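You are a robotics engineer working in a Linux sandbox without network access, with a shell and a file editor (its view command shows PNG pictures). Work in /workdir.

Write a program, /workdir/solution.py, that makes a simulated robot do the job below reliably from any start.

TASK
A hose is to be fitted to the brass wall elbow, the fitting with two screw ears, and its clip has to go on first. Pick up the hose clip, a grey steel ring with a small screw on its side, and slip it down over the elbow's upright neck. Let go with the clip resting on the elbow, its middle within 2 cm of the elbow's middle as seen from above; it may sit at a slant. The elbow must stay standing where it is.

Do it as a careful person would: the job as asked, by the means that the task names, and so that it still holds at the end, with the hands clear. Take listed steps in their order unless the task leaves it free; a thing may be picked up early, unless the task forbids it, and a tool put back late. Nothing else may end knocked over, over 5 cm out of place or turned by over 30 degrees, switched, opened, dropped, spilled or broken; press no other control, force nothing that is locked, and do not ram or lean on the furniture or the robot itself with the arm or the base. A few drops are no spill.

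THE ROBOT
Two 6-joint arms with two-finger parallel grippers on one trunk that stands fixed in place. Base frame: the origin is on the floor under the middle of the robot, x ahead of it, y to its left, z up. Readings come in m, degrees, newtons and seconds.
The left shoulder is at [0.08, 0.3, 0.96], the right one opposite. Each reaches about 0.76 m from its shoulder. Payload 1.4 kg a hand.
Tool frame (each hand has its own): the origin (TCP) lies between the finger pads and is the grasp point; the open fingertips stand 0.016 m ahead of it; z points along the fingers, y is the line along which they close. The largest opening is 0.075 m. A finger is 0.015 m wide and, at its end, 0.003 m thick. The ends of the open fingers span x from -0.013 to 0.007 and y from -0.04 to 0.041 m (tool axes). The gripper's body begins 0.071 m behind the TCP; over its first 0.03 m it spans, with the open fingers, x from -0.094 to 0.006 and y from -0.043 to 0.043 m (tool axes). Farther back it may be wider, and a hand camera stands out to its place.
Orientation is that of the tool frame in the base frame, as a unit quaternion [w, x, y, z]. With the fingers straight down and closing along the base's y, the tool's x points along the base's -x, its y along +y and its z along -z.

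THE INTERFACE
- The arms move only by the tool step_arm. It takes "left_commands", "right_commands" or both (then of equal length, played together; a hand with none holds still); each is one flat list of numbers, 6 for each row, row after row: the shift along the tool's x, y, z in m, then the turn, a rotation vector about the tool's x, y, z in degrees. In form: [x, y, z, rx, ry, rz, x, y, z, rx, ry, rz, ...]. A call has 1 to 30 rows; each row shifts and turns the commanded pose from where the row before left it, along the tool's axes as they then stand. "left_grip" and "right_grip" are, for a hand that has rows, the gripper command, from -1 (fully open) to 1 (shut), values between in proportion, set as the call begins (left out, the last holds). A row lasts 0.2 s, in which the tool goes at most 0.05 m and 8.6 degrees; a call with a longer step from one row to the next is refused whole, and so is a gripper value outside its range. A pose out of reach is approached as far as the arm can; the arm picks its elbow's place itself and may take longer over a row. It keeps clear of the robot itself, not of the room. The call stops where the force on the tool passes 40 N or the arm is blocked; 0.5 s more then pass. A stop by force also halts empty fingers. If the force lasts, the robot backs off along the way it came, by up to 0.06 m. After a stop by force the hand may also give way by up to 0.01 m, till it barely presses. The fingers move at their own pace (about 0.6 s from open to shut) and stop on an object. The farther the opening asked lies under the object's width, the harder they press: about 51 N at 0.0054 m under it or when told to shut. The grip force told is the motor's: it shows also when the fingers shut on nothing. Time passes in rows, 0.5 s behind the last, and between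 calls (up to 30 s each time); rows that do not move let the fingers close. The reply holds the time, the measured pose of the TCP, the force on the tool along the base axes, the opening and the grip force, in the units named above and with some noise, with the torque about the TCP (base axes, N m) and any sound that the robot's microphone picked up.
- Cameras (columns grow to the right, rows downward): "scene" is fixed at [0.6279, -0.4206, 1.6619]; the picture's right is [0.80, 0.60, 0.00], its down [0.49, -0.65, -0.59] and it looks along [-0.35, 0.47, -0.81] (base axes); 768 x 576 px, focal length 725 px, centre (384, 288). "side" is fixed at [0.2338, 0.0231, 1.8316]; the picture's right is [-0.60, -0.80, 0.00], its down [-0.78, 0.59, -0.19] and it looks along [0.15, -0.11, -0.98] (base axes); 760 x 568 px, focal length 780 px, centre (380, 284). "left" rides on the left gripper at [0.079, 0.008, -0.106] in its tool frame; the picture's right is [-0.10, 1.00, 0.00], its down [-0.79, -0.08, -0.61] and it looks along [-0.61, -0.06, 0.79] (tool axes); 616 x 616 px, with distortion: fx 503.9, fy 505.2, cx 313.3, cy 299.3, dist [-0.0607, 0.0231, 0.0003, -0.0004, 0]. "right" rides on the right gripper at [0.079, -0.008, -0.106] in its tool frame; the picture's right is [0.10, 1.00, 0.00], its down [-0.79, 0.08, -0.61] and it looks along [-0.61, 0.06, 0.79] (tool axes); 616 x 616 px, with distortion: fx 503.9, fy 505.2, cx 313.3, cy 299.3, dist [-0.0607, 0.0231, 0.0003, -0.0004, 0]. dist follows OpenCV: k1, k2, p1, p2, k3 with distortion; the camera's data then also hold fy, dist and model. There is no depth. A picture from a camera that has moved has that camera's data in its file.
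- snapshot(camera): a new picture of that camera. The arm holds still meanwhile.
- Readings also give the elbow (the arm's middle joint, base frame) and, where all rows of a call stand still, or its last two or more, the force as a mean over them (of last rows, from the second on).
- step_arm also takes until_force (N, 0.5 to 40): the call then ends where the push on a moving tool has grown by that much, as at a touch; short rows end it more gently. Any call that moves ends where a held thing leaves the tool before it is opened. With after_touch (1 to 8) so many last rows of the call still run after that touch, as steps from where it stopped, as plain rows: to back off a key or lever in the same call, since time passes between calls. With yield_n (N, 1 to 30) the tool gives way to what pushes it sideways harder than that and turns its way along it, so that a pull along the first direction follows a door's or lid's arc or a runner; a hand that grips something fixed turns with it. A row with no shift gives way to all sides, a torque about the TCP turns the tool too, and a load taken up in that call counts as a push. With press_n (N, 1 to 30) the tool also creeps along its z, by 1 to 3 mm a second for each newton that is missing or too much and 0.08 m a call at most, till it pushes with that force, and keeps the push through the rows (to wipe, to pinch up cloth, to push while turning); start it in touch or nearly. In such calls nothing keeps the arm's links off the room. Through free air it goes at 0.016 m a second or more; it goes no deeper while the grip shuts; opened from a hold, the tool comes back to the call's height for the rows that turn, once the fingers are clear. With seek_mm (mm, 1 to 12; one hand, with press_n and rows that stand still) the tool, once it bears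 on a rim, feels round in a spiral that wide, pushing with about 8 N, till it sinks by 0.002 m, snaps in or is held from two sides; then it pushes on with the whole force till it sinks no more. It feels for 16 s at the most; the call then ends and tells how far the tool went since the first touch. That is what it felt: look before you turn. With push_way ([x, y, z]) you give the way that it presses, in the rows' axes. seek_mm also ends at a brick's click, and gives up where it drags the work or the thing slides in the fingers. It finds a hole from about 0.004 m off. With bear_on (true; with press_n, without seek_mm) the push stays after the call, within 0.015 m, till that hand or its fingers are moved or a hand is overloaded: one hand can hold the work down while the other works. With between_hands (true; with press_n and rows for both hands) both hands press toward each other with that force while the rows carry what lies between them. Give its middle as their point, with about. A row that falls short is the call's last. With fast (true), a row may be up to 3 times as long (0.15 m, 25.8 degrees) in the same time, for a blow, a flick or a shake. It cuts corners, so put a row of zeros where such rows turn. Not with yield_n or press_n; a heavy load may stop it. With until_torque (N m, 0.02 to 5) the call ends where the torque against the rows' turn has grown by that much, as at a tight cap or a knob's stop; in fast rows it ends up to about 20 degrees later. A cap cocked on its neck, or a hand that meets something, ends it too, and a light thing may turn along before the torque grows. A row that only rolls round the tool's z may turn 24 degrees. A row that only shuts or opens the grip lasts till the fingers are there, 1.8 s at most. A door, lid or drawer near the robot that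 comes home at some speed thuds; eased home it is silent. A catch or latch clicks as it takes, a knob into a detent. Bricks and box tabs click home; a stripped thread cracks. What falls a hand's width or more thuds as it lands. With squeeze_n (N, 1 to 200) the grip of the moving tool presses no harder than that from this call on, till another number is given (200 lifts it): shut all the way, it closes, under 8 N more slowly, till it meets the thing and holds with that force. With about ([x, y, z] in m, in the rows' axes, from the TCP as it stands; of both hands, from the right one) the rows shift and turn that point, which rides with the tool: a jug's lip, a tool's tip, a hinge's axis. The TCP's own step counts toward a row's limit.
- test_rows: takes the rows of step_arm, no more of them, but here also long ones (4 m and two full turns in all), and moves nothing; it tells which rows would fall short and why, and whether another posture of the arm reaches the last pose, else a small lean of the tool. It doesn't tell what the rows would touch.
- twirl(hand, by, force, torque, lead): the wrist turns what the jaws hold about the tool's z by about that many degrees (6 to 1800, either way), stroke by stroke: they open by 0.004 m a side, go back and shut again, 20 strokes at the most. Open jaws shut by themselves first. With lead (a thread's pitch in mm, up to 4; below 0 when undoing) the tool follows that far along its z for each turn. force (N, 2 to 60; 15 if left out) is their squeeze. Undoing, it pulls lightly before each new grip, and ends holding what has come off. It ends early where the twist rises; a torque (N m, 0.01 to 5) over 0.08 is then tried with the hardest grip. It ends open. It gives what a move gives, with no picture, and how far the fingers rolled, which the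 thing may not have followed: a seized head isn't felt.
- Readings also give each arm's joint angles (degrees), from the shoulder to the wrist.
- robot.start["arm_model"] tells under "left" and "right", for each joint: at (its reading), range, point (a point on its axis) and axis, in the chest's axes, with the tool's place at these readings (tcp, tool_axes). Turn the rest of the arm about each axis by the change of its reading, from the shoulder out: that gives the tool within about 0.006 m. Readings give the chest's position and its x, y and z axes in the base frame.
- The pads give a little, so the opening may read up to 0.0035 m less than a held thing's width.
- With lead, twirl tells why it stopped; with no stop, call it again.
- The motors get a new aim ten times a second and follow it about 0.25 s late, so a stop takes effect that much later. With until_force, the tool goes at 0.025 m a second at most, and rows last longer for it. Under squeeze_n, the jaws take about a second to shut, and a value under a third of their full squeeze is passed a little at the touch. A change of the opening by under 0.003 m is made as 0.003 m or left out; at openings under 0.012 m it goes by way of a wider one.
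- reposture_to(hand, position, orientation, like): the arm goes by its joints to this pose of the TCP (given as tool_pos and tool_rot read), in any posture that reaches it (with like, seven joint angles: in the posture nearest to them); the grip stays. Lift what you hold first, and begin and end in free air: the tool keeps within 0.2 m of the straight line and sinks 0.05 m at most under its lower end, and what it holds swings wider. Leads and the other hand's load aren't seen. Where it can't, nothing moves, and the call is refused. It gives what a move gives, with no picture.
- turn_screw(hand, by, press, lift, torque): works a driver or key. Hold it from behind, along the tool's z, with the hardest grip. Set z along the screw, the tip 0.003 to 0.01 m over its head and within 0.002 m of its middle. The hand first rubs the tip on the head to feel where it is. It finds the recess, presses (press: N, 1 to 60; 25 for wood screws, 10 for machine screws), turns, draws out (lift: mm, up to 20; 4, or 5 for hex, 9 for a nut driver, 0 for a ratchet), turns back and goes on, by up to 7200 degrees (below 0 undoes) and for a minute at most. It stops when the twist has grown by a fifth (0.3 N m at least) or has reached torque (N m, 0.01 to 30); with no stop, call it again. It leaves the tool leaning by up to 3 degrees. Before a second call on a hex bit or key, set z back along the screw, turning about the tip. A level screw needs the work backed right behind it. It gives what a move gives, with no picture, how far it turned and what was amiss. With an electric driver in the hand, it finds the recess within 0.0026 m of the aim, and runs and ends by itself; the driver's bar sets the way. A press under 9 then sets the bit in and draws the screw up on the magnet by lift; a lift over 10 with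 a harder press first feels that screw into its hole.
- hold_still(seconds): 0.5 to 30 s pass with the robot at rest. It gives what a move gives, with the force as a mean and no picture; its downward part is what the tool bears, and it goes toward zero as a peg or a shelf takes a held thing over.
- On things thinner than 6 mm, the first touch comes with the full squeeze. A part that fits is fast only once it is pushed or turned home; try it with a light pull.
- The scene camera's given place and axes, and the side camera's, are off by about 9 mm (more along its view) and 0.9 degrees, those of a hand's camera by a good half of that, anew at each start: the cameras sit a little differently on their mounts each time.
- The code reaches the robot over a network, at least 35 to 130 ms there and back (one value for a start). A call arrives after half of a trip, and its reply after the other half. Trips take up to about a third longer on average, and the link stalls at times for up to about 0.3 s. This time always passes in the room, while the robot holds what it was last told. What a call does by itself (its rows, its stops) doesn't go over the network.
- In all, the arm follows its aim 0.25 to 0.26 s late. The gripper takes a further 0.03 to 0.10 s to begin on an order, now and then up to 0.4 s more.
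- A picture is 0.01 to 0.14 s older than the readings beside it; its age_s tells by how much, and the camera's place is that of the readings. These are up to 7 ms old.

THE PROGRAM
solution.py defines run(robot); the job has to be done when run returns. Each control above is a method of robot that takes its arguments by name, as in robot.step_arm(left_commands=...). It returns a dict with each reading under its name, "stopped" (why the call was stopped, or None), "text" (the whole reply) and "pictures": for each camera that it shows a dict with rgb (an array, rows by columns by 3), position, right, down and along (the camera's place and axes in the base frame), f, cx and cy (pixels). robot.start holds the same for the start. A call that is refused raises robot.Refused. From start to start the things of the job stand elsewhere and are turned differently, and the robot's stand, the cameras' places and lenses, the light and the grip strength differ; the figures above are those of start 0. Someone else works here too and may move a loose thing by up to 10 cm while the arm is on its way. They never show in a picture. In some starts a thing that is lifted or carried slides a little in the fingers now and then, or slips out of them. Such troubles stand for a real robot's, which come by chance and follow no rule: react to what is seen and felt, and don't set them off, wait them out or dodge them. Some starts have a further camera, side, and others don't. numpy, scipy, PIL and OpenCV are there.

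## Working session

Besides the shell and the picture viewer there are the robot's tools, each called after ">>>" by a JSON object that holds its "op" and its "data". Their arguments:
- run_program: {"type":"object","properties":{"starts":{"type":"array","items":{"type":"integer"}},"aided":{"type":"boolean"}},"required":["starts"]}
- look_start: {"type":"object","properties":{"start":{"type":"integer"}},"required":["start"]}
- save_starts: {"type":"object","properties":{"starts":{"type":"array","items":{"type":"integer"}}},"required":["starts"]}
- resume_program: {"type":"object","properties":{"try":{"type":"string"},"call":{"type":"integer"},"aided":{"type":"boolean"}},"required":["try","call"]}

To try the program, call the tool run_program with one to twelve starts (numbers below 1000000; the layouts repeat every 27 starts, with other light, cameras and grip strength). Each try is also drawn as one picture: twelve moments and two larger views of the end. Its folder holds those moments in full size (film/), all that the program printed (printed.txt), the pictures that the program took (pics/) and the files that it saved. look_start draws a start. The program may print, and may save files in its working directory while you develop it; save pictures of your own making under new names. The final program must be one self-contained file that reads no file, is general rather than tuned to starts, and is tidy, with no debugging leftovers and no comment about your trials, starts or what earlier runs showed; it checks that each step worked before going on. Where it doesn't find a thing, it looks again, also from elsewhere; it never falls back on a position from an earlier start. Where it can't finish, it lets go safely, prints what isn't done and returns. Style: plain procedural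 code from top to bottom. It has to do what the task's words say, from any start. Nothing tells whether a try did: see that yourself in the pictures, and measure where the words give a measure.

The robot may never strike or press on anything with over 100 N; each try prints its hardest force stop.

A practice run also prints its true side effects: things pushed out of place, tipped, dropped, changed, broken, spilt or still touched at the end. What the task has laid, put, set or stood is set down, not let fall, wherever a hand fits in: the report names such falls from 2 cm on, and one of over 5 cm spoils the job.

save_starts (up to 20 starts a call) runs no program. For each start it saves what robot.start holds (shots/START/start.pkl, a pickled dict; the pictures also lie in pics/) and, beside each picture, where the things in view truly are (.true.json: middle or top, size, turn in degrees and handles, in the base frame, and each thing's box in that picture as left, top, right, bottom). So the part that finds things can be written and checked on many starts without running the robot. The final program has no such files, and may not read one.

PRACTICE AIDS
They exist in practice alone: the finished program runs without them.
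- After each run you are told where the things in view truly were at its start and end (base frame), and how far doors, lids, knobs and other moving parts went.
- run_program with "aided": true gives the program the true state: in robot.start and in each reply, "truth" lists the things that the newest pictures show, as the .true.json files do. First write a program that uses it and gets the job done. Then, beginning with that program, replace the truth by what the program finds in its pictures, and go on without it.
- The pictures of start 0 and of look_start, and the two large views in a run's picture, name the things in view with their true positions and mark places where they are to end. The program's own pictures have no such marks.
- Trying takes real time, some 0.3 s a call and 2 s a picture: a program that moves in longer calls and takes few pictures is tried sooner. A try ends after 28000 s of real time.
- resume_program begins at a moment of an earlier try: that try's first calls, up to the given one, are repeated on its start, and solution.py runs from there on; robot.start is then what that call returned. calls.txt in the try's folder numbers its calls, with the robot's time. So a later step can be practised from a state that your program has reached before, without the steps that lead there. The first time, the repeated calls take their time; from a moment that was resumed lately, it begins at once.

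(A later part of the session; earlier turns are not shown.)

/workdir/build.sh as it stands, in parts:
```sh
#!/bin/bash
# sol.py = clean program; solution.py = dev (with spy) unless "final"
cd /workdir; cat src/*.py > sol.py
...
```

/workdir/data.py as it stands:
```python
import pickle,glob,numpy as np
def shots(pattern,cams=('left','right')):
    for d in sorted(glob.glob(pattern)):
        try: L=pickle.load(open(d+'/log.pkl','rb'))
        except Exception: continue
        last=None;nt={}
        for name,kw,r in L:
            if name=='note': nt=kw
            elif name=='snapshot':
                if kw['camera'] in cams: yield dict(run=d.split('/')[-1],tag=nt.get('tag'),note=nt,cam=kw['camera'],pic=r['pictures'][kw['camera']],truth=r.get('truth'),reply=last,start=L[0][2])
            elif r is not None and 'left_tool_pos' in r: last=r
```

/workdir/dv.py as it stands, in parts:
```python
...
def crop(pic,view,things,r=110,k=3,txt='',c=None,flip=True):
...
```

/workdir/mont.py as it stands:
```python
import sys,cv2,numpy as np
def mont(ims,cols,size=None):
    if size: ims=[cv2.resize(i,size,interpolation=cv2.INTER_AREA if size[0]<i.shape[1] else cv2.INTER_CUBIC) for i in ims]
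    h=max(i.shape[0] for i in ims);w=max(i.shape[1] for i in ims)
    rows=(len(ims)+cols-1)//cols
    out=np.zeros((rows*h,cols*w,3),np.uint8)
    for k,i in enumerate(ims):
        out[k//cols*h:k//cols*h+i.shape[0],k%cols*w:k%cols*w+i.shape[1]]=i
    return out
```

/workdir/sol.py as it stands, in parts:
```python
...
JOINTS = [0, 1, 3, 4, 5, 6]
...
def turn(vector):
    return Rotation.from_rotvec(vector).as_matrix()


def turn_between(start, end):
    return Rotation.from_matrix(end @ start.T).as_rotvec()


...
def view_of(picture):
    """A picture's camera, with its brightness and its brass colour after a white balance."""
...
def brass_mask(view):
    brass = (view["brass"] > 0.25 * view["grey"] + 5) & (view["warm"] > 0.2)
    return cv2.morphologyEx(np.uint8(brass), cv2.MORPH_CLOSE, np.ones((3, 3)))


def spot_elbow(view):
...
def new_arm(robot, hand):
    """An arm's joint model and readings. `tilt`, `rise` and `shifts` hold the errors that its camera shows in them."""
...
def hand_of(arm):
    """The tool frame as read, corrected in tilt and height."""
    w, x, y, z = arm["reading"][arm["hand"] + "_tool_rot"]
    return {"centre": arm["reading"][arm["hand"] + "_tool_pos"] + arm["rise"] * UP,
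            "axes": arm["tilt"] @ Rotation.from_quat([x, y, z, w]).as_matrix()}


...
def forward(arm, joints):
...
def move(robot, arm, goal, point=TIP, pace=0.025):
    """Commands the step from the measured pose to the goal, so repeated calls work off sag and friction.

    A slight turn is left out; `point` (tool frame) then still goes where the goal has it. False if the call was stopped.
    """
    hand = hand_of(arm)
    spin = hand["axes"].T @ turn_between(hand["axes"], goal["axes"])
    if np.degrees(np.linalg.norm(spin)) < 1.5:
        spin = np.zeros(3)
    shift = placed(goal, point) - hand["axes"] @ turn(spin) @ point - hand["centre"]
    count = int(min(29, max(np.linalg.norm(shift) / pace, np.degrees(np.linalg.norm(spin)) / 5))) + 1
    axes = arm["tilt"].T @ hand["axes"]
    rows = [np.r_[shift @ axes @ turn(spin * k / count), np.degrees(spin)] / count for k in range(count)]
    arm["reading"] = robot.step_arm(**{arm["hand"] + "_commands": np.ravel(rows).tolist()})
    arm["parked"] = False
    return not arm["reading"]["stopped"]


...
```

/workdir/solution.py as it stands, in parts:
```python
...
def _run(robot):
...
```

```bash
cd /workdir && for s in 0 1 2 3 5; do echo == $s; grep -v fingertips runs/011_start$s/trace.txt | cut -c1-90 | sed 's/score \(0\...\).*/\1/'; done
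```

```text
== 0
[11] Reaching for the clip at [ 0.495 -0.154] with the right hand. 25 162
[42]   gap 29.6 off 10.0 -2.5 slant 2.0 pushed 0.0 0.61
[44]   gap 30.1 off 3.4 -0.8 slant 0.7 pushed 0.0 0.61
[46]   gap 21.0 off -1.2 1.2 slant 1.5 pushed 0.0 0.59
[48]   gap 1.7 off -0.0 1.1 slant 1.7 pushed 0.0 0.56
[50]   gap 1.5 off -0.5 1.2 slant 1.7 pushed 0.0 0.58
[52]   gap 0.5 off -0.2 1.1 slant 2.2 pushed 0.0 0.58
[54]   gap 0.1 off -0.7 0.7 slant 1.6 pushed 0.0 0.58
[56]   gap 0.7 off -0.1 0.6 slant 2.1 pushed 0.0 0.59
[58]   gap -2.2 off -0.2 0.5 slant 2.7 pushed 0.0 0.61
[62]   wig [-0.8 -0.3  2.9] [439.2  50.3] 0.59
[64]   wig [-2.3 -0.4  0.3] [440.   50.6] 0.57
[66]   wig [-1.8  0.1  1.4] [440.5  51.3] 0.58
[68]   wig [-14.5  -0.1  10.4] [442.  53.] 0.39
[70]   wig [-1.8 -0.1  3.7] [443.9  55.1] 0.58
[72]   wig [-0.7 -0.1 12.7] [444.9  55.6] 0.55
[74]   wig [ 2.1  0.  12.4] [444.6  55.4] 0.56
[76]   wig [ 1.7 -0.1  9.9] [443.8  54.4] 0.5
[78]   wig [ 1.3 -0.1  9. ] [441.6  53.3] 0.51
[80]   wig [ 2.6 -0.2  6.2] [441.4  52.9] 0.52
[82]   wig [-13.4  -2.4  22.9] [441.1  53.1] 0.51
[84]   wig [-10.6  -0.7  16.6] [434.4  48.9] 0.54
[86]   wig [18.9 -3.7 -7. ] [434.2  49.1] 0.57
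[88]   wig [-0.3 -5.7 -9.5] [433.4  48.3] 0.52
[90]   wig [-0.9 -7.3 -2. ] [433.7  49. ] 0.56
[92]   wig [-0.9 -7.3 -0.2] [435.4  46.4] 0.53
[94]   wig [-1.1 -6.7 -0.5] [440.5  44.3] 0.56
[96]   wig [-1.  -6.2 -0.9] [446.6  41.4] 0.54
[98]   wig [-1.8 -5.4 -1. ] [449.2  39.3] 0.54
[100]   wig [-2.2 -4.4 -1.2] [453.8  35.8] 0.53
[100]   gap 1.2 off -2.1 -4.4 slant 3.5 pushed 7.5 0.53
[106]   gap 28.2 off -2.1 -2.9 slant 1.3 pushed 0.0 0.61
[108]   gap 6.8 off -1.1 -3.6 slant 1.9 pushed 0.0 0.56
[110]   gap 3.4 off 0.2 -3.4 slant 3.2 pushed 0.0 0.58
[112]   gap 2.7 off -0.7 0.5 slant 2.4 pushed 0.0 0.57
[114]   gap -0.9 off -0.4 1.2 slant 2.9 pushed 0.0 0.55
[116]   gap 0.5 off 0.5 1.2 slant 2.3 pushed 0.0 0.56
[118]   gap 0.3 off 0.2 1.2 slant 2.4 pushed 0.0 0.57
[120]   gap 1.0 off 0.5 1.2 slant 2.4 pushed 0.0 0.57
[122]   gap 4.5 off -0.1 1.1 slant 1.5 pushed 0.0 0.52
[124]   gap 4.5 off -0.3 1.0 slant 1.6 pushed 0.0 0.55
[126]   gap 4.6 off -0.1 -0.4 slant 1.4 pushed 0.0 0.56
[128]   gap 0.4 off -0.6 -0.4 slant 2.3 pushed 0.0 0.58
[130]   gap -3.9 off 0.6 -0.5 slant 0.8 pushed 0.0 0.52
[132]   gap -8.4 off -0.0 -0.6 slant 1.0 pushed 0.0 0.54
[134]   gap -21.9 off -10.4 -3.3 slant 6.1 pushed 0.0 0.50
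[139] The clip rests round the neck, 3 mm off its middle. 0.47451437875795677 13.060723167
[140] Done.
== 1
[10] Reaching for the clip at [0.557 0.011] with the left hand. 34 90
[14] The way down to the clip was broken off.
[17] Reaching for the clip at [0.533 0.07 ] with the left hand. 25 7
[19] The way down to the clip was broken off.
[20] Reaching for the clip at [0.532 0.078] with the left hand. 25 182
[53]   gap 49.0 off 14.5 0.6 slant 0.3 pushed 0.0 0.61
[55]   gap 37.8 off 2.2 0.1 slant 0.8 pushed 0.0 0.62
[57]   gap 21.4 off -0.7 -0.2 slant 1.0 pushed 0.0 0.59
[59]   gap 10.8 off 0.4 -0.2 slant 1.1 pushed 0.0 0.56
[61]   gap 9.1 off 0.0 -0.6 slant 1.1 pushed 0.0 0.56
[63]   gap 5.6 off 0.0 -0.8 slant 0.9 pushed 0.0 0.58
[65]   gap 1.9 off -0.7 -0.9 slant 1.0 pushed 0.0 0.57
[67]   gap 1.8 off -0.8 -0.9 slant 0.8 pushed 0.0 0.59
[69]   gap 1.4 off -0.1 -0.9 slant 1.0 pushed 0.0 0.57
[73]   wig [ 0.4 -0.8  7. ] [504.2 220.7] 0.54
[75]   wig [-1.8 -0.5  7.3] [504.9 220.9] 0.54
[77]   wig [-2.   0.3  6.8] [506.9 220.1] 0.55
[79]   wig [-2.   0.1  6.8] [508.6 219.4] 0.56
[81]   wig [-1.9  0.1  6.8] [511.1 219.2] 0.56
[83]   wig [-0.5  0.1  9.2] [510.9 219.3] 0.54
[85]   wig [ 2.5  0.1 12.5] [510.7 219.2] 0.56
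[87]   wig [ 2.3  0.1 10.6] [510.1 219.7] 0.52
[89]   wig [2.1 0.2 7.5] [510.1 219.4] 0.53
[91]   wig [2.2 0.1 6.6] [507.1 220.2] 0.53
[93]   wig [2.3 0.1 6.6] [507.2 221.1] 0.54
[95]   wig [-0.9 -0.1  5.4] [507.6 221.8] 0.52
[97]   wig [ 0.6 -1.3  4.4] [507.5 222.2] 0.54
[99]   wig [ 0.5 -1.6  4.3] [507.6 223.2] 0.52
[101]   wig [-0.  -1.7  4.2] [507.7 225.1] 0.54
[103]   wig [-0.1 -1.7  4.2] [507.6 223.9] 0.54
[105]   wig [-0.6 -0.6  4.2] [507.4 222.4] 0.57
[107]   wig [-0.4  1.6  6.9] [506.9 222.6] 0.54
[109]   wig [0.2 1.8 8. ] [506.5 222. ] 0.55
[111]   wig [0.  1.8 8.5] [506.3 220.5] 0.54
[111]   gap -8.5 off 0.0 1.8 slant 0.7 pushed 0.0 0.53
[113]   gap -12.3 off 0.2 1.6 slant 0.6 pushed 0.0 0.53
[119] The clip rests round the neck, 7 mm off its middle. 0.3624593733405511 26.4805878618
[120] Done.
== 2
[11] Reaching for the clip at [0.534 0.024] with the left hand. 28 -90
[38]   gap 23.7 off 2.3 0.8 slant 0.1 pushed 0.0 0.52
[40]   gap 14.8 off 0.2 0.2 slant 0.2 pushed 0.0 0.49
[42]   gap 6.8 off 0.9 0.1 slant 0.2 pushed 0.0 0.49
[44]   gap 7.1 off -1.3 -0.1 slant 0.7 pushed 0.0 0.49
[46]   gap 2.0 off 0.1 -0.1 slant 0.1 pushed 0.0 0.48
[48]   gap -0.4 off -0.3 -0.7 slant 0.4 pushed 0.0 0.50
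[52]   wig [-1.3 -0.8  2.7] [555.4 166.1] 0.53
[54]   wig [-1.4 -0.6  0.7] [556.6 165.4] 0.5
[56]   wig [-1.4 -0.5  3.3] [557.5 165. ] 0.51
[58]   wig [-1.1 -0.4  6.2] [558.8 164.5] 0.45
[60]   wig [-1.4  0.   6.5] [561.5 164.1] 0.45
[62]   wig [-0.9 -0.   9.5] [560.9 164.1] 0.47
[64]   wig [-0.2  0.  11.3] [561.  164.3] 0.44
[66]   wig [ 1.4 -0.1 10.9] [561.1 164.4] 0.47
[68]   wig [ 1.4 -0.  10.5] [558.4 164.7] 0.43
[70]   wig [ 1.9 -0.1  6.9] [558.8 164.6] 0.45
[72]   wig [2.  0.  6.8] [559.1 165.2] 0.44
[74]   wig [ 2.1 -0.   6.6] [559.7 166.9] 0.44
[76]   wig [-0.2 -0.4  1.4] [559.3 167.3] 0.52
[78]   wig [-0.1 -2.   1.3] [559.6 167.8] 0.5
[80]   wig [ 0.2 -2.3  3.8] [560.4 167.4] 0.44
[82]   wig [ 0.4 -2.2  4. ] [560.2 165.9] 0.43
[84]   wig [ 0.1 -1.5  5.2] [559.6 164.7] 0.42
[86]   wig [-0.6  1.5  5.3] [560.  164.1] 0.45
[88]   wig [0.2 2.1 6.7] [559.8 163.2] 0.41
[90]   wig [0.3 2.2 6.7] [559.5 161.9] 0.42
[90]   gap -6.7 off 0.4 2.2 slant 1.6 pushed 0.0 0.41
[92]   gap -11.3 off -0.5 2.0 slant 0.6 pushed 0.0 0.43
[94]   gap -11.5 off -0.7 2.0 slant 1.1 pushed 2.0 0.45
[100] The clip rests round the neck, 2 mm off its middle. 0.41736922440244184 28.675243639
[101] Done.
== 3
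[10] Reaching for the clip at [0.481 0.118] with the left hand. 34 162
[39]   gap 11.5 off 3.0 3.3 slant 1.4 pushed 0.0 0.61
[41]   gap 11.4 off 3.3 -1.2 slant 1.2 pushed 0.0 0.60
[43]   gap 16.4 off -0.6 -1.3 slant 0.9 pushed 0.0 0.62
[45]   gap 9.7 off -3.1 -1.4 slant 0.9 pushed 0.0 0.60
[47]   gap -0.8 off -1.6 -1.3 slant 2.0 pushed 0.0 0.58
[49]   gap -2.5 off 0.9 -1.3 slant 1.4 pushed 0.0 0.54
[53]   wig [-2.3  0.1 -1.5] [619.3 195.9] 0.55
[55]   wig [-2.9  0.2 -0.3] [619.4 196.2] 0.57
[57]   wig [-4.3  0.1  0.4] [619.6 196.2] 0.54
[59]   wig [-4.5  0.2  0.4] [621.7 195.8] 0.55
[61]   wig [-4.5  0.3  0.3] [624.9 195.6] 0.54
[63]   wig [-4.5  0.4 -0.2] [627.4 195.4] 0.52
[65]   wig [-4.5  0.4 -0.6] [626.9 195.3] 0.5
[67]   wig [-4.3  0.5 -1.1] [626.4 195.7] 0.46
[69]   wig [-2.7  0.5 -1.3] [626.4 196.6] 0.48
[71]   wig [1.8 0.3 3.3] [626.2 195.9] 0.49
[73]   wig [1.8 0.2 3.2] [626.5 197.4] 0.49
[75]   wig [ 1.7 -0.   3.3] [626.5 197.8] 0.49
[77]   wig [ 1.6 -0.2  3.4] [626.6 198.2] 0.49
[79]   wig [ 1.4 -0.5  3.4] [626.5 198.6] 0.48
[81]   wig [ 1.4 -0.8  3.6] [627.1 198.6] 0.49
[83]   wig [ 1.6 -0.9  3.3] [626.9 198.1] 0.51
[85]   wig [ 1.4 -0.9  3.5] [627.3 196.8] 0.49
[87]   wig [ 1.3 -1.   3.5] [628.7 194.9] 0.49
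[89]   wig [-1.6 -0.2 13.4] [625.8 195.5] 0.38
[91]   wig [-1.7 -0.  13.3] [626.  194.9] 0.38
[91]   gap -13.3 off -1.7 -0.0 slant 10.0 pushed 0.0 0.38
[97] The clip rests round the neck, 2 mm off its middle. 0.6713566221513237 26.68800145879
[98] Done.
== 5
[11] Reaching for the clip at [ 0.661 -0.319] with the right hand. 37 -90
[17] The way down to the clip was broken off.
[20] Reaching for the clip at [ 0.683 -0.253] with the right hand. 40 -90
[41]   gap 29.3 off 1.8 5.9 slant 0.7 pushed 0.0 0.63
[43]   gap 21.1 off -1.4 -3.0 slant 1.2 pushed 0.0 0.61
[45]   gap 8.0 off 0.7 -3.1 slant 0.8 pushed 0.0 0.59
[47]   gap 9.5 off -0.8 -3.0 slant 1.4 pushed 0.0 0.58
[49]   gap 4.0 off -0.8 -0.4 slant 0.7 pushed 0.0 0.54
[51]   gap -0.8 off -0.1 0.3 slant 1.7 pushed 0.0 0.47
[53]   gap -3.0 off 0.3 0.6 slant 3.1 pushed 0.0 0.50
[57]   wig [0.1 0.6 7.3] [595.5 -82.9] 0.51
[59]   wig [-1.1  0.7  3.3] [595.4 -81.8] 0.48
[61]   wig [-1.6  0.4  1.2] [595.9 -81.9] 0.46
[63]   wig [-2.2  0.3  3.1] [598.3 -80.7] 0.49
[65]   wig [-1.7  0.3  5.1] [599.4 -79.3] 0.55
[67]   wig [-1.9  0.3  7.6] [599.8 -79. ] 0.5
[69]   wig [-2.  -0.2 12.8] [598.6 -79.6] 0.48
[71]   wig [ 0.4 -0.7 11.9] [597.2 -80.8] 0.46
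[73]   wig [ 1.3 -0.9  9.4] [596.2 -82.3] 0.48
[75]   wig [ 1.1 -1.   8.1] [594.6 -84.4] 0.49
[77]   wig [ 1.4 -1.   7.8] [593.9 -82.4] 0.48
[79]   wig [ 1.4 -1.   7.7] [593.6 -81.6] 0.48
[81]   wig [ 1.5 -1.6  4.7] [593.7 -81.5] 0.54
[83]   wig [-0.5 -2.1 -0.7] [593.2 -81.2] 0.47
[85]   wig [-1.4 -5.  -0.4] [593.2 -81.5] 0.48
[87]   wig [-2.1 -5.  -0.7] [596.  -83.6] 0.49
[89]   wig [-2.7 -5.1 -1. ] [596.2 -84.1] 0.49
[91]   wig [-3.1 -4.3 -1.5] [598.9 -86.8] 0.47
[93]   wig [-2.4 -2.6 -1.7] [600.9 -89.5] 0.45
[95]   wig [-2.  -0.3 -1.9] [601.1 -89.9] 0.44
[95]   gap 1.9 off -2.0 -0.3 slant 8.3 pushed 0.0 0.44
[97]   gap -2.6 off 0.6 1.3 slant 7.7 pushed 0.0 0.43
[99]   gap -2.6 off 0.4 1.3 slant 8.1 pushed 3.9 0.43
[101]   gap -11.9 off -1.4 -0.4 slant 8.8 pushed 0.0 0.42
[107] The clip rests round the neck, 2 mm off its middle. 0.4687995703509407 24.6535192011
[108] Done.
```

```bash
cd /workdir && export OMP_NUM_THREADS=1 && python3 - <<'E'
from dv import *
L=pickle.load(open('runs/011_start4/log.pkl','rb'));ims=[]
for i,(n,kw,r) in enumerate(L):
    if n=='snapshot':
        p=list(r['pictures'].values())[0];v=view_of(p)
        if kw['camera'] in('left','right'): v['doubt']=(0.015,0.1)
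        import sol
        old=sol.best_of;sol.best_of=lambda f,l:old(f,0);e=spot_elbow(v);sol.best_of=old
        print(i,kw,e and (e['centre'].round(3),round(e['score'],2)))
        im=p['rgb'][:,:,::-1].copy();im[cv2.morphologyEx(brass_mask(v),cv2.MORPH_GRADIENT,np.ones((2,2)))>0]=(255,0,255)
        if len(ims)<4 or (e and e['score']>.3 and len(ims)<6): ims.append(im)
cv2.imwrite('v/a.png',mont(ims,3,(520,480)))
E
```

```text
7 {'camera': 'side'} (array([0.487, 0.192, 0.938]), np.float64(0.58))
9 {'camera': 'left'} (array([0.487, 0.188, 0.934]), np.float64(0.2))
10 {'camera': 'scene'} (array([0.483, 0.187, 0.933]), np.float64(0.75))
12 {'camera': 'left'} (array([0.489, 0.183, 0.93 ]), np.float64(0.2))
14 {'camera': 'side'} (array([0.488, 0.191, 0.937]), np.float64(0.56))
16 {'camera': 'left'} (array([0.487, 0.188, 0.934]), np.float64(0.2))
17 {'camera': 'scene'} (array([0.483, 0.187, 0.934]), np.float64(0.76))
19 {'camera': 'left'} (array([0.49 , 0.185, 0.932]), np.float64(0.23))
21 {'camera': 'left'} None
24 {'camera': 'right'} (array([ 0.687, -0.47 ,  0.951]), np.float64(0.13))
26 {'camera': 'right'} None
28 {'camera': 'right'} (array([ 0.614, -0.122,  0.937]), np.float64(0.13))
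31 {'camera': 'left'} (array([0.509, 0.178, 0.935]), np.float64(0.66))
33 {'camera': 'left'} (array([0.504, 0.183, 0.918]), np.float64(0.21))
35 {'camera': 'left'} (array([0.503, 0.192, 0.927]), np.float64(0.69))
37 {'camera': 'left'} (array([0.492, 0.184, 0.928]), np.float64(0.2))
39 {'camera': 'left'} (array([0.505, 0.193, 0.923]), np.float64(0.32))
41 {'camera': 'left'} (array([0.542, 0.175, 0.909]), np.float64(0.18))
```

View /workdir/v/a.png

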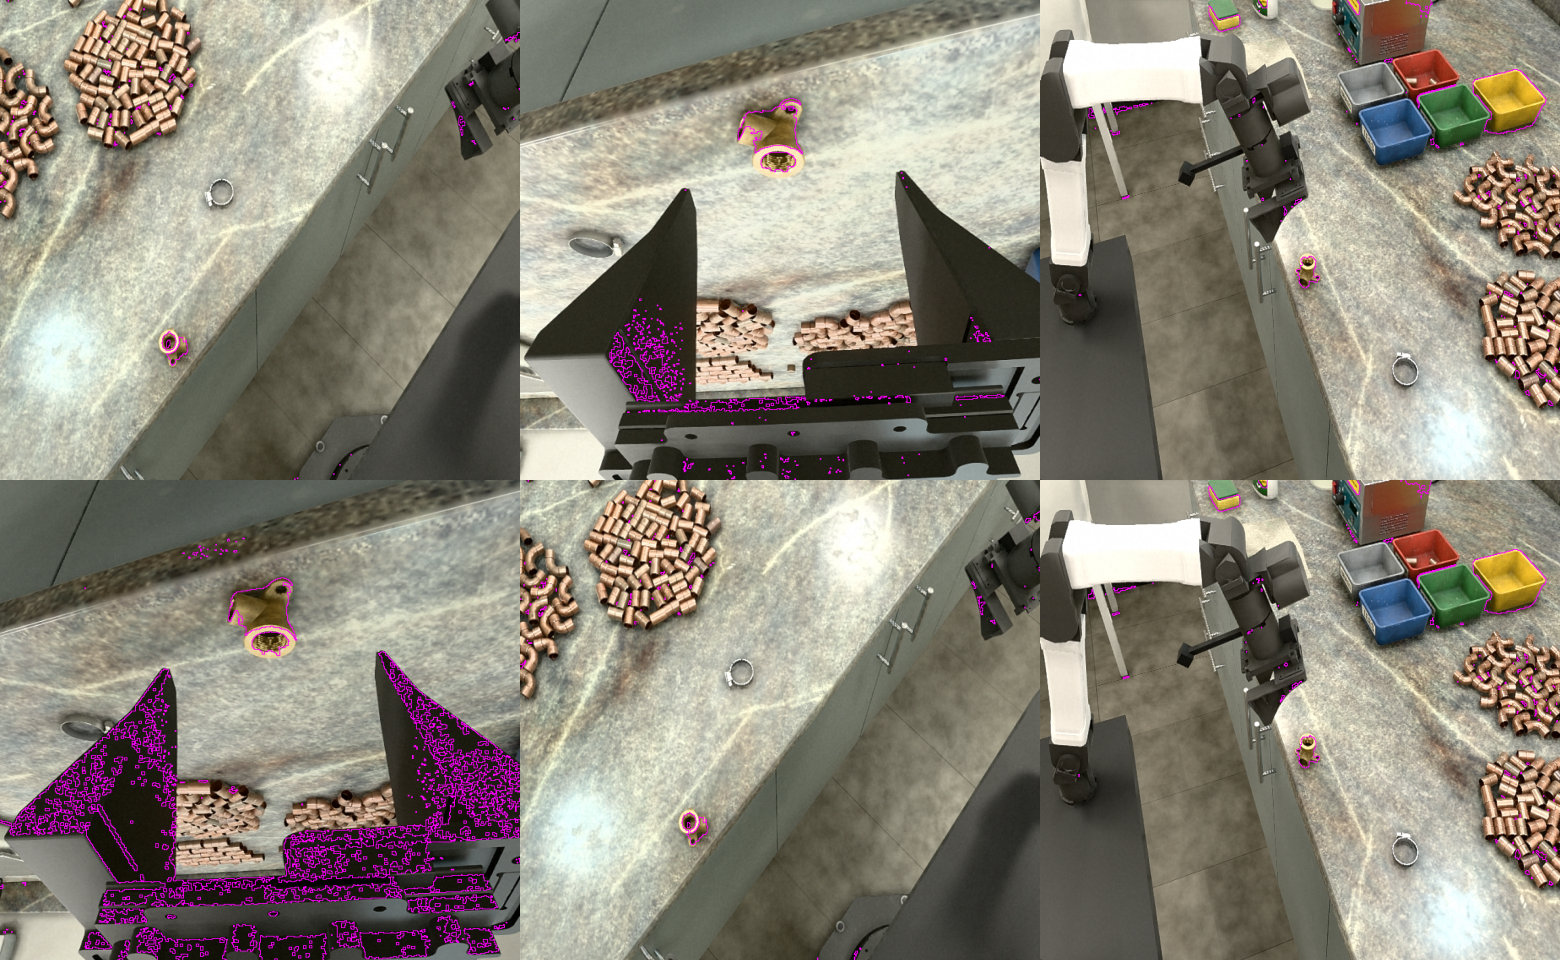

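```bash
cd /workdir && export OMP_NUM_THREADS=1 && cat > lag.py <<'E'
from dv import *
import types,sys
def ik(arm,pos,axes,j):
    j=j.copy();w=np.repeat([1,.2],3)
    for _ in range(30):
        t,a,J=forward(arm,j);e=w*np.r_[pos-t,turn_between(a,axes)];J=w[:,None]*J
        j+=np.degrees(np.linalg.solve(J.T@J+1e-7*np.eye(6),J.T@e))
    return j
def rd(r,h):
    w,x,y,z=r[h+'_tool_rot'];return np.array(r[h+'_tool_pos']),Rotation.from_quat([x,y,z,w]).as_matrix()
def lags(d):
    L=pickle.load(open(d+'/log.pkl','rb'));rb=types.SimpleNamespace(start=L[0][2]);out=[]
    for h in('left','right'):
        arm=new_arm(rb,h);p,R=rd(L[0][2],h);jm0=jc0=np.array(L[0][2][h+'_joint angles'])[JOINTS]
        for i,(n,kw,r) in enumerate(L):
            if n=='step_arm' and h+'_commands' in kw:
                for row in np.reshape(kw[h+'_commands'],(-1,6)):
                    p=p+R@row[:3];R=R@turn(np.radians(row[3:]))
                jm=ik(arm,*rd(r,h),np.array(r[h+'_joint angles'])[JOINTS]);jc=ik(arm,p,R,jm)
                out.append((i,h,jm,jc-jc0,jm-jm0,jc-jm,r,(p-rd(r,h)[0])));jm0,jc0=jm,jc
    return out
if __name__=='__main__':
    np.set_printoptions(precision=1,suppress=True,linewidth=200,floatmode='fixed',sign=' ')
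    for i,h,jm,dc,dm,lag,r,dp in lags(sys.argv[1]):
        if int(sys.argv[2])<=i<int(sys.argv[3]): print(i,h[0],'cmd',dc,'got',dm,'lag',lag,dp*1e3,'short' if 'short' in r['text'] or 'reach' in r['text'] else '')
E
python3 lag.py runs/011_start0 8 60; python3 lag.py runs/011_start0 120 137;  python3 lag.py runs/010_start2 40 60
```

```text
9 l cmd [-46.5 -34.5  39.0   2.8  -1.3  -0.7] got [-45.9 -33.5  37.9   2.9  -1.1  -0.3] lag [-0.6 -0.4  0.3  0.3 -0.4 -0.7] [-3.2  0.9 -0.4] 
10 r cmd [ 28.1  32.1 -34.5  -4.3   0.2   0.1] got [ 27.5  31.1 -33.3  -5.2  -0.0   0.7] lag [ 0.2  0.5 -0.5  0.3  0.0 -0.5] [ 0.7  1.2 -0.6] 
12 r cmd [  0.0   2.0   3.7  -6.7  -6.7 -18.1] got [  0.2   2.0   2.7  -6.1  -6.4 -18.4] lag [ 0.0  0.4  0.4 -0.3 -0.3 -0.2] [-0.1  1.1 -4.9] 
14 r cmd [ 0.9  3.9  1.6 -5.6  0.3  0.8] got [ 0.8  3.8  1.7 -5.7  0.1  0.3] lag [ 0.1  0.5  0.3 -0.2 -0.1  0.3] [-0.8  1.0 -5.2] 
16 r cmd [ 0.8  4.2 -0.4 -3.8  0.3  0.7] got [ 0.8  4.2  0.2 -3.7  0.1  0.7] lag [ 0.1  0.5 -0.3 -0.3  0.1  0.3] [ 2.2  1.1 -2.0] 
18 r cmd [ 0.0 -0.0  0.0  0.0  0.0  0.0] got [-0.0  0.2 -0.2  0.1 -0.0 -0.0] lag [ 0.1  0.4 -0.1 -0.4  0.1  0.3] [ 2.0  1.3 -1.5] 
19 r cmd [ 0.1  1.8 -1.7 -0.1  0.0  0.1] got [-0.0  1.9 -1.6 -0.2 -0.1  0.0] lag [ 0.2  0.3 -0.2 -0.4  0.3  0.4] [ 1.9  1.6 -0.7] 
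21 r cmd [ 0.0  0.2  1.9 -2.1  0.0  0.0] got [ 0.0  0.1  0.9 -1.9 -0.0 -0.0] lag [ 0.2  0.3  0.8 -0.6  0.3  0.4] [-1.5  0.6 -6.3] 
23 r cmd [ 0.0 -0.9  1.6 -0.7  0.0  0.0] got [ 0.1 -0.1  2.0 -1.0  0.2  0.1] lag [ 0.1 -0.5  0.4 -0.4  0.1  0.3] [-0.4  0.5  1.6] 
25 r cmd [-0.1  0.3  0.4 -0.7 -0.1 -0.1] got [-0.1  0.1  0.3 -0.6 -0.2 -0.1] lag [ 0.1 -0.2  0.5 -0.5  0.2  0.3] [-0.3 -0.1 -0.4] 
27 r cmd [-0.1  0.0  0.7 -0.7 -0.0 -0.1] got [ 0.0  0.0  0.4 -0.5  0.1  0.1] lag [-0.1 -0.2  0.8 -0.6  0.0  0.1] [-0.7 -0.7 -1.9] 
29 r cmd [-0.1 -0.0  0.7 -0.7 -0.0 -0.1] got [-0.1  0.0  0.7 -0.6 -0.0 -0.1] lag [-0.1 -0.3  0.8 -0.7  0.0  0.1] [-0.4 -0.8 -1.5] 
31 r cmd [ 0.0 -0.0 -0.0  0.0  0.0  0.0] got [-0.1 -0.0  0.3 -0.2 -0.0  0.0] lag [-0.0 -0.3  0.5 -0.5  0.0  0.0] [ 0.1 -0.1 -0.1] 
34 r cmd [-0.0 -7.7 -2.7 10.4 -0.0 -0.0] got [-0.0 -7.2 -1.5  9.6 -0.1 -0.1] lag [-0.0 -0.7 -0.7  0.3  0.2  0.1] [ 1.3 -0.0  8.6] 
35 r cmd [-0.0 -1.0 -0.7  1.7 -0.0 -0.0] got [-0.0 -0.8 -1.0  1.7  0.1  0.1] lag [ 0.0 -0.9 -0.5  0.2  0.0  0.0] [ 0.3  0.2  8.5] 
37 r cmd [ 26.0  25.9 -40.9  14.2   9.2  16.6] got [ 25.7  25.0 -42.1  14.8   8.8  16.2] lag [ 0.3 -0.0  0.7 -0.3  0.4  0.5] [-1.3  0.8 -3.0] 
39 r cmd [-0.8 -4.5 12.2 -9.9 -3.6  0.6] got [-0.3 -3.1 12.3 -9.9 -2.9  0.9] lag [-0.2 -1.4  0.5 -0.4 -0.3  0.2] [ 0.4 -1.1  9.7] 
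41 r cmd [-0.3  0.0 -5.3  5.3 -0.1 -0.2] got [-0.2 -0.5 -4.0  4.4 -0.0 -0.1] lag [-0.3 -0.9 -0.8  0.6 -0.4  0.0] [ 0.4 -1.3 11.5] 
43 r cmd [-0.3  2.6 -1.3 -1.2 -0.1 -0.3] got [-0.2  1.3 -1.9 -0.2 -0.1 -0.0] lag [-0.3  0.4 -0.3 -0.4 -0.4 -0.2] [ 3.6  0.4 -1.2] 
45 r cmd [-0.1  0.0  3.1 -3.2 -0.0 -0.1] got [-0.2  0.0  2.5 -3.3 -0.1  0.0] lag [-0.2  0.4  0.3 -0.3 -0.3 -0.3] [ 1.1 -0.8 -4.9] 
47 r cmd [ 0.1 -1.1  4.0 -2.9  0.1  0.1] got [ 0.1  0.1  3.8 -2.8  0.1  0.0] lag [-0.1 -0.8  0.5 -0.4 -0.3 -0.2] [ 0.5 -0.3  4.6] 
49 r cmd [ 0.1  0.0 -0.2  0.2  0.1  0.1] got [ 0.1 -0.1  0.1 -0.1 -0.1 -0.0] lag [-0.1 -0.7  0.2 -0.2 -0.2 -0.1] [ 0.4 -0.2  5.2] 
51 r cmd [ 0.1 -0.1  0.0  0.1  0.1  0.1] got [ 0.1  0.1  0.0  0.1  0.1  0.0] lag [-0.0 -0.9  0.2 -0.2 -0.2  0.0] [-0.3  0.3  6.6] 
53 r cmd [ 0.1  0.0 -0.3  0.3  0.1  0.1] got [ 0.1 -0.1  0.1 -0.0  0.0 -0.0] lag [ 0.0 -0.8 -0.2  0.1 -0.1  0.2] [-0.6  0.6  7.9] 
55 r cmd [ 0.1 -0.2 -0.0  0.2  0.0  0.1] got [ 0.0  0.0 -0.1  0.1  0.0  0.0] lag [ 0.1 -1.0 -0.1  0.2 -0.1  0.2] [-1.4  0.5  8.8] 
57 r cmd [ 0.1 -0.2  1.3 -1.1  0.0  0.1] got [ 0.0 -0.1  0.8 -0.7 -0.0  0.0] lag [ 0.1 -1.2  0.4 -0.2 -0.1  0.2] [-1.4  0.7  8.0] 
59 r cmd [ 0.1 -0.2  1.3 -1.1  0.0  0.1] got [ 0.1 -0.2  1.2 -0.8  0.1  0.0] lag [ 0.1 -1.2  0.6 -0.5 -0.1  0.3] [-1.2  1.2  7.8] 
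121 r cmd [ 0.2  0.2 -0.5  0.3  0.1  0.1] got [ 0.1 -0.0 -0.6  0.2  0.0 -0.1] lag [ 0.0 -0.6 -0.5  0.3 -0.2  0.1] [-0.1  1.0  7.3] 
123 r cmd [ 0.1 -0.1  0.3 -0.2  0.1  0.1] got [ 0.0  0.0 -0.1  0.0  0.0  0.0] lag [ 0.2 -0.6 -0.2  0.0 -0.1  0.2] [-0.8  1.7  6.5] 
125 r cmd [ 0.1 -0.1  0.4 -0.2  0.1  0.1] got [ 0.2 -0.1  0.2 -0.1  0.1  0.2] lag [ 0.1 -0.7 -0.0 -0.1 -0.1  0.1] [-0.4  1.3  5.8] 
127 r cmd [-0.0 -0.2  1.2 -1.0 -0.0 -0.0] got [ 0.0 -0.0  0.9 -0.9  0.0  0.0] lag [ 0.0 -0.8  0.3 -0.3 -0.2  0.1] [-0.5  0.6  5.6] 
129 r cmd [-0.1 -0.3  1.4 -1.1 -0.0 -0.0] got [-0.0  0.0  1.0 -0.8 -0.1 -0.0] lag [ 0.0 -1.1  0.7 -0.6 -0.1  0.0] [-0.3  0.2  6.2] 
131 r cmd [-0.1  0.1  1.0 -1.1 -0.0 -0.1] got [ 0.0 -0.1  1.2 -1.2  0.0  0.0] lag [-0.1 -1.0  0.5 -0.5 -0.2 -0.0] [ 0.2 -0.1  5.8] 
133 r cmd [-0.1 -0.1  1.3 -1.2 -0.0 -0.1] got [-0.1 -0.2  1.3 -1.4 -0.1 -0.1] lag [-0.1 -0.9  0.5 -0.3 -0.1 -0.0] [-0.2 -0.7  4.7] 
135 r cmd [ 0.0 -0.0  0.0 -0.0  0.0  0.0] got [-0.1  0.0  0.1 -0.1  0.0  0.1] lag [-0.0 -0.9  0.5 -0.2 -0.1 -0.1] [-0.6 -0.3  5.2] 
136 r cmd [-0.0 -4.6 -1.6  6.2 -0.0 -0.0] got [ 0.0 -4.3 -1.1  6.0 -0.1 -0.1] lag [-0.0 -1.2 -0.1  0.0 -0.0 -0.0] [-0.1 -0.5 10.0] 
41 l cmd [-0.0 -7.2 -1.6  8.8 -0.0 -0.0] got [ 0.0 -5.6 -0.6  7.9  0.1  0.1] lag [-0.2 -1.7  0.1  0.1 -0.2 -0.2] [-0.4  1.6 12.2] 
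42 l cmd [-0.0 -1.7 -1.1  2.8 -0.0 -0.0] got [-0.2 -1.7 -1.2  2.9 -0.2 -0.2] lag [-0.0 -1.7  0.2  0.0 -0.1 -0.1] [-1.3  1.0 11.3] 
44 l cmd [-18.6   9.8 -16.4   2.4  -0.1   2.3] got [-18.5   8.3 -17.0   2.7  -0.1   1.8] lag [-0.1 -0.2  0.8 -0.3 -0.1  0.4] [-1.0  0.8 -2.4] 
46 l cmd [-0.2  1.9  1.9 -3.8 -0.1 -0.2] got [-0.2  1.1  2.7 -3.6  0.1  0.0] lag [-0.1  0.6 -0.0 -0.5 -0.2  0.2] [ 2.2 -0.1 -4.4] 
48 l cmd [-0.2 -0.4  3.2 -2.9 -0.1 -0.2] got [-0.1  0.3  2.0 -2.4 -0.0  0.0] lag [-0.2 -0.1  1.2 -0.9 -0.3  0.0] [ 0.1  1.0 -4.6] 
50 l cmd [-0.1 -1.0  3.0 -2.1 -0.0 -0.1] got [-0.1 -0.1  4.1 -2.6 -0.1 -0.0] lag [-0.2 -1.0  0.1 -0.4 -0.2 -0.0] [ 1.4  0.5  7.9] 
52 l cmd [ 0.0  0.7  0.0 -0.7  0.0  0.0] got [ 0.0 -0.0  0.1 -0.7 -0.0 -0.0] lag [-0.1 -0.3  0.1 -0.3 -0.2  0.0] [ 1.3  0.3  2.7] 
54 l cmd [ 0.0 -0.7  2.3 -1.6  0.0  0.0] got [ 0.1 -0.0  1.7 -1.3  0.1 -0.0] lag [-0.2 -0.9  0.7 -0.7 -0.2  0.1] [ 0.9  0.6  5.1] 
56 l cmd [ 0.0  0.8 -2.0  1.2  0.0  0.0] got [-0.0  0.0 -0.6  0.2 -0.1  0.1] lag [-0.1 -0.1 -0.7  0.3 -0.1  0.1] [ 1.5  0.2  4.7] 
```

```bash
cd /workdir && export OMP_NUM_THREADS=1 && cat > replay.py <<'E'
import sys,io,contextlib,importlib.util
from dv import *
class Stop(Exception): pass
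def load(path):
    spec=importlib.util.spec_from_file_location('m',path);m=importlib.util.module_from_spec(spec);spec.loader.exec_module(m);return m
def replay(d,hooks=(),path=None,upto=None):
    """replays a log through the program that made it; returns records of (call index, func name, args, result)"""
    import os
    m=load(path or (d+'/solution.py' if os.path.exists(d+'/solution.py') else 'solution.py'))
    L=pickle.load(open(d+'/log.pkl','rb'));pos=[0];rec=[]
    class R:
        start=L[0][2]
        class Refused(Exception): pass
        def __getattr__(s,name):
            def call(**kw):
                pos[0]+=1
                if pos[0]>=len(L) or L[pos[0]][0]!=name or (upto and pos[0]>upto): raise Stop()
                return L[pos[0]][2]
            return call
    for h in hooks:
        def w(*a,_h=h,_f=getattr(m,h),**k):
            r=_f(*a,**k);rec.append((pos[0],_h,a,r));return r
        setattr(m,h,w)
    try:
        with contextlib.redirect_stdout(io.StringIO()): m._run(R())
    except Stop: pass
    return L,rec
E
ls runs/011_start0; cat > t13.py <<'E'
from replay import *
d=sys.argv[1];idx=[int(x) for x in sys.argv[2:]]
L,rec=replay(d,['fit'],upto=max(idx))
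ims=[]
for i in idx:
    fs=[(a,r) for k,h,a,r in rec if k==i]
    th=[];txt=str(i)
    for sh in (clip_edges,ring_edges,elbow_edges):
        c=[(a,r) for a,r in fs if a[1].__name__==sh.__name__]
        if c:
            a,r=max(c,key=lambda x:x[1]['score']);th.append((sh,r));txt+=f" {r['score']:.2f}/{c[0][1]['score']:.2f}";view=a[0]
    pic=list(L[i][2]['pictures'].values())[0]
    ims.append(crop(pic,view,th,r=130,k=2,txt=txt))
cv2.imwrite('v/a.png',mont(ims,3))
E
python3 t13.py runs/011_start0 66 68 82 132 134 139
```

```text
calls.txt
film
film.png
log.pkl
pics
printed.txt
solution.py
trace.txt
```

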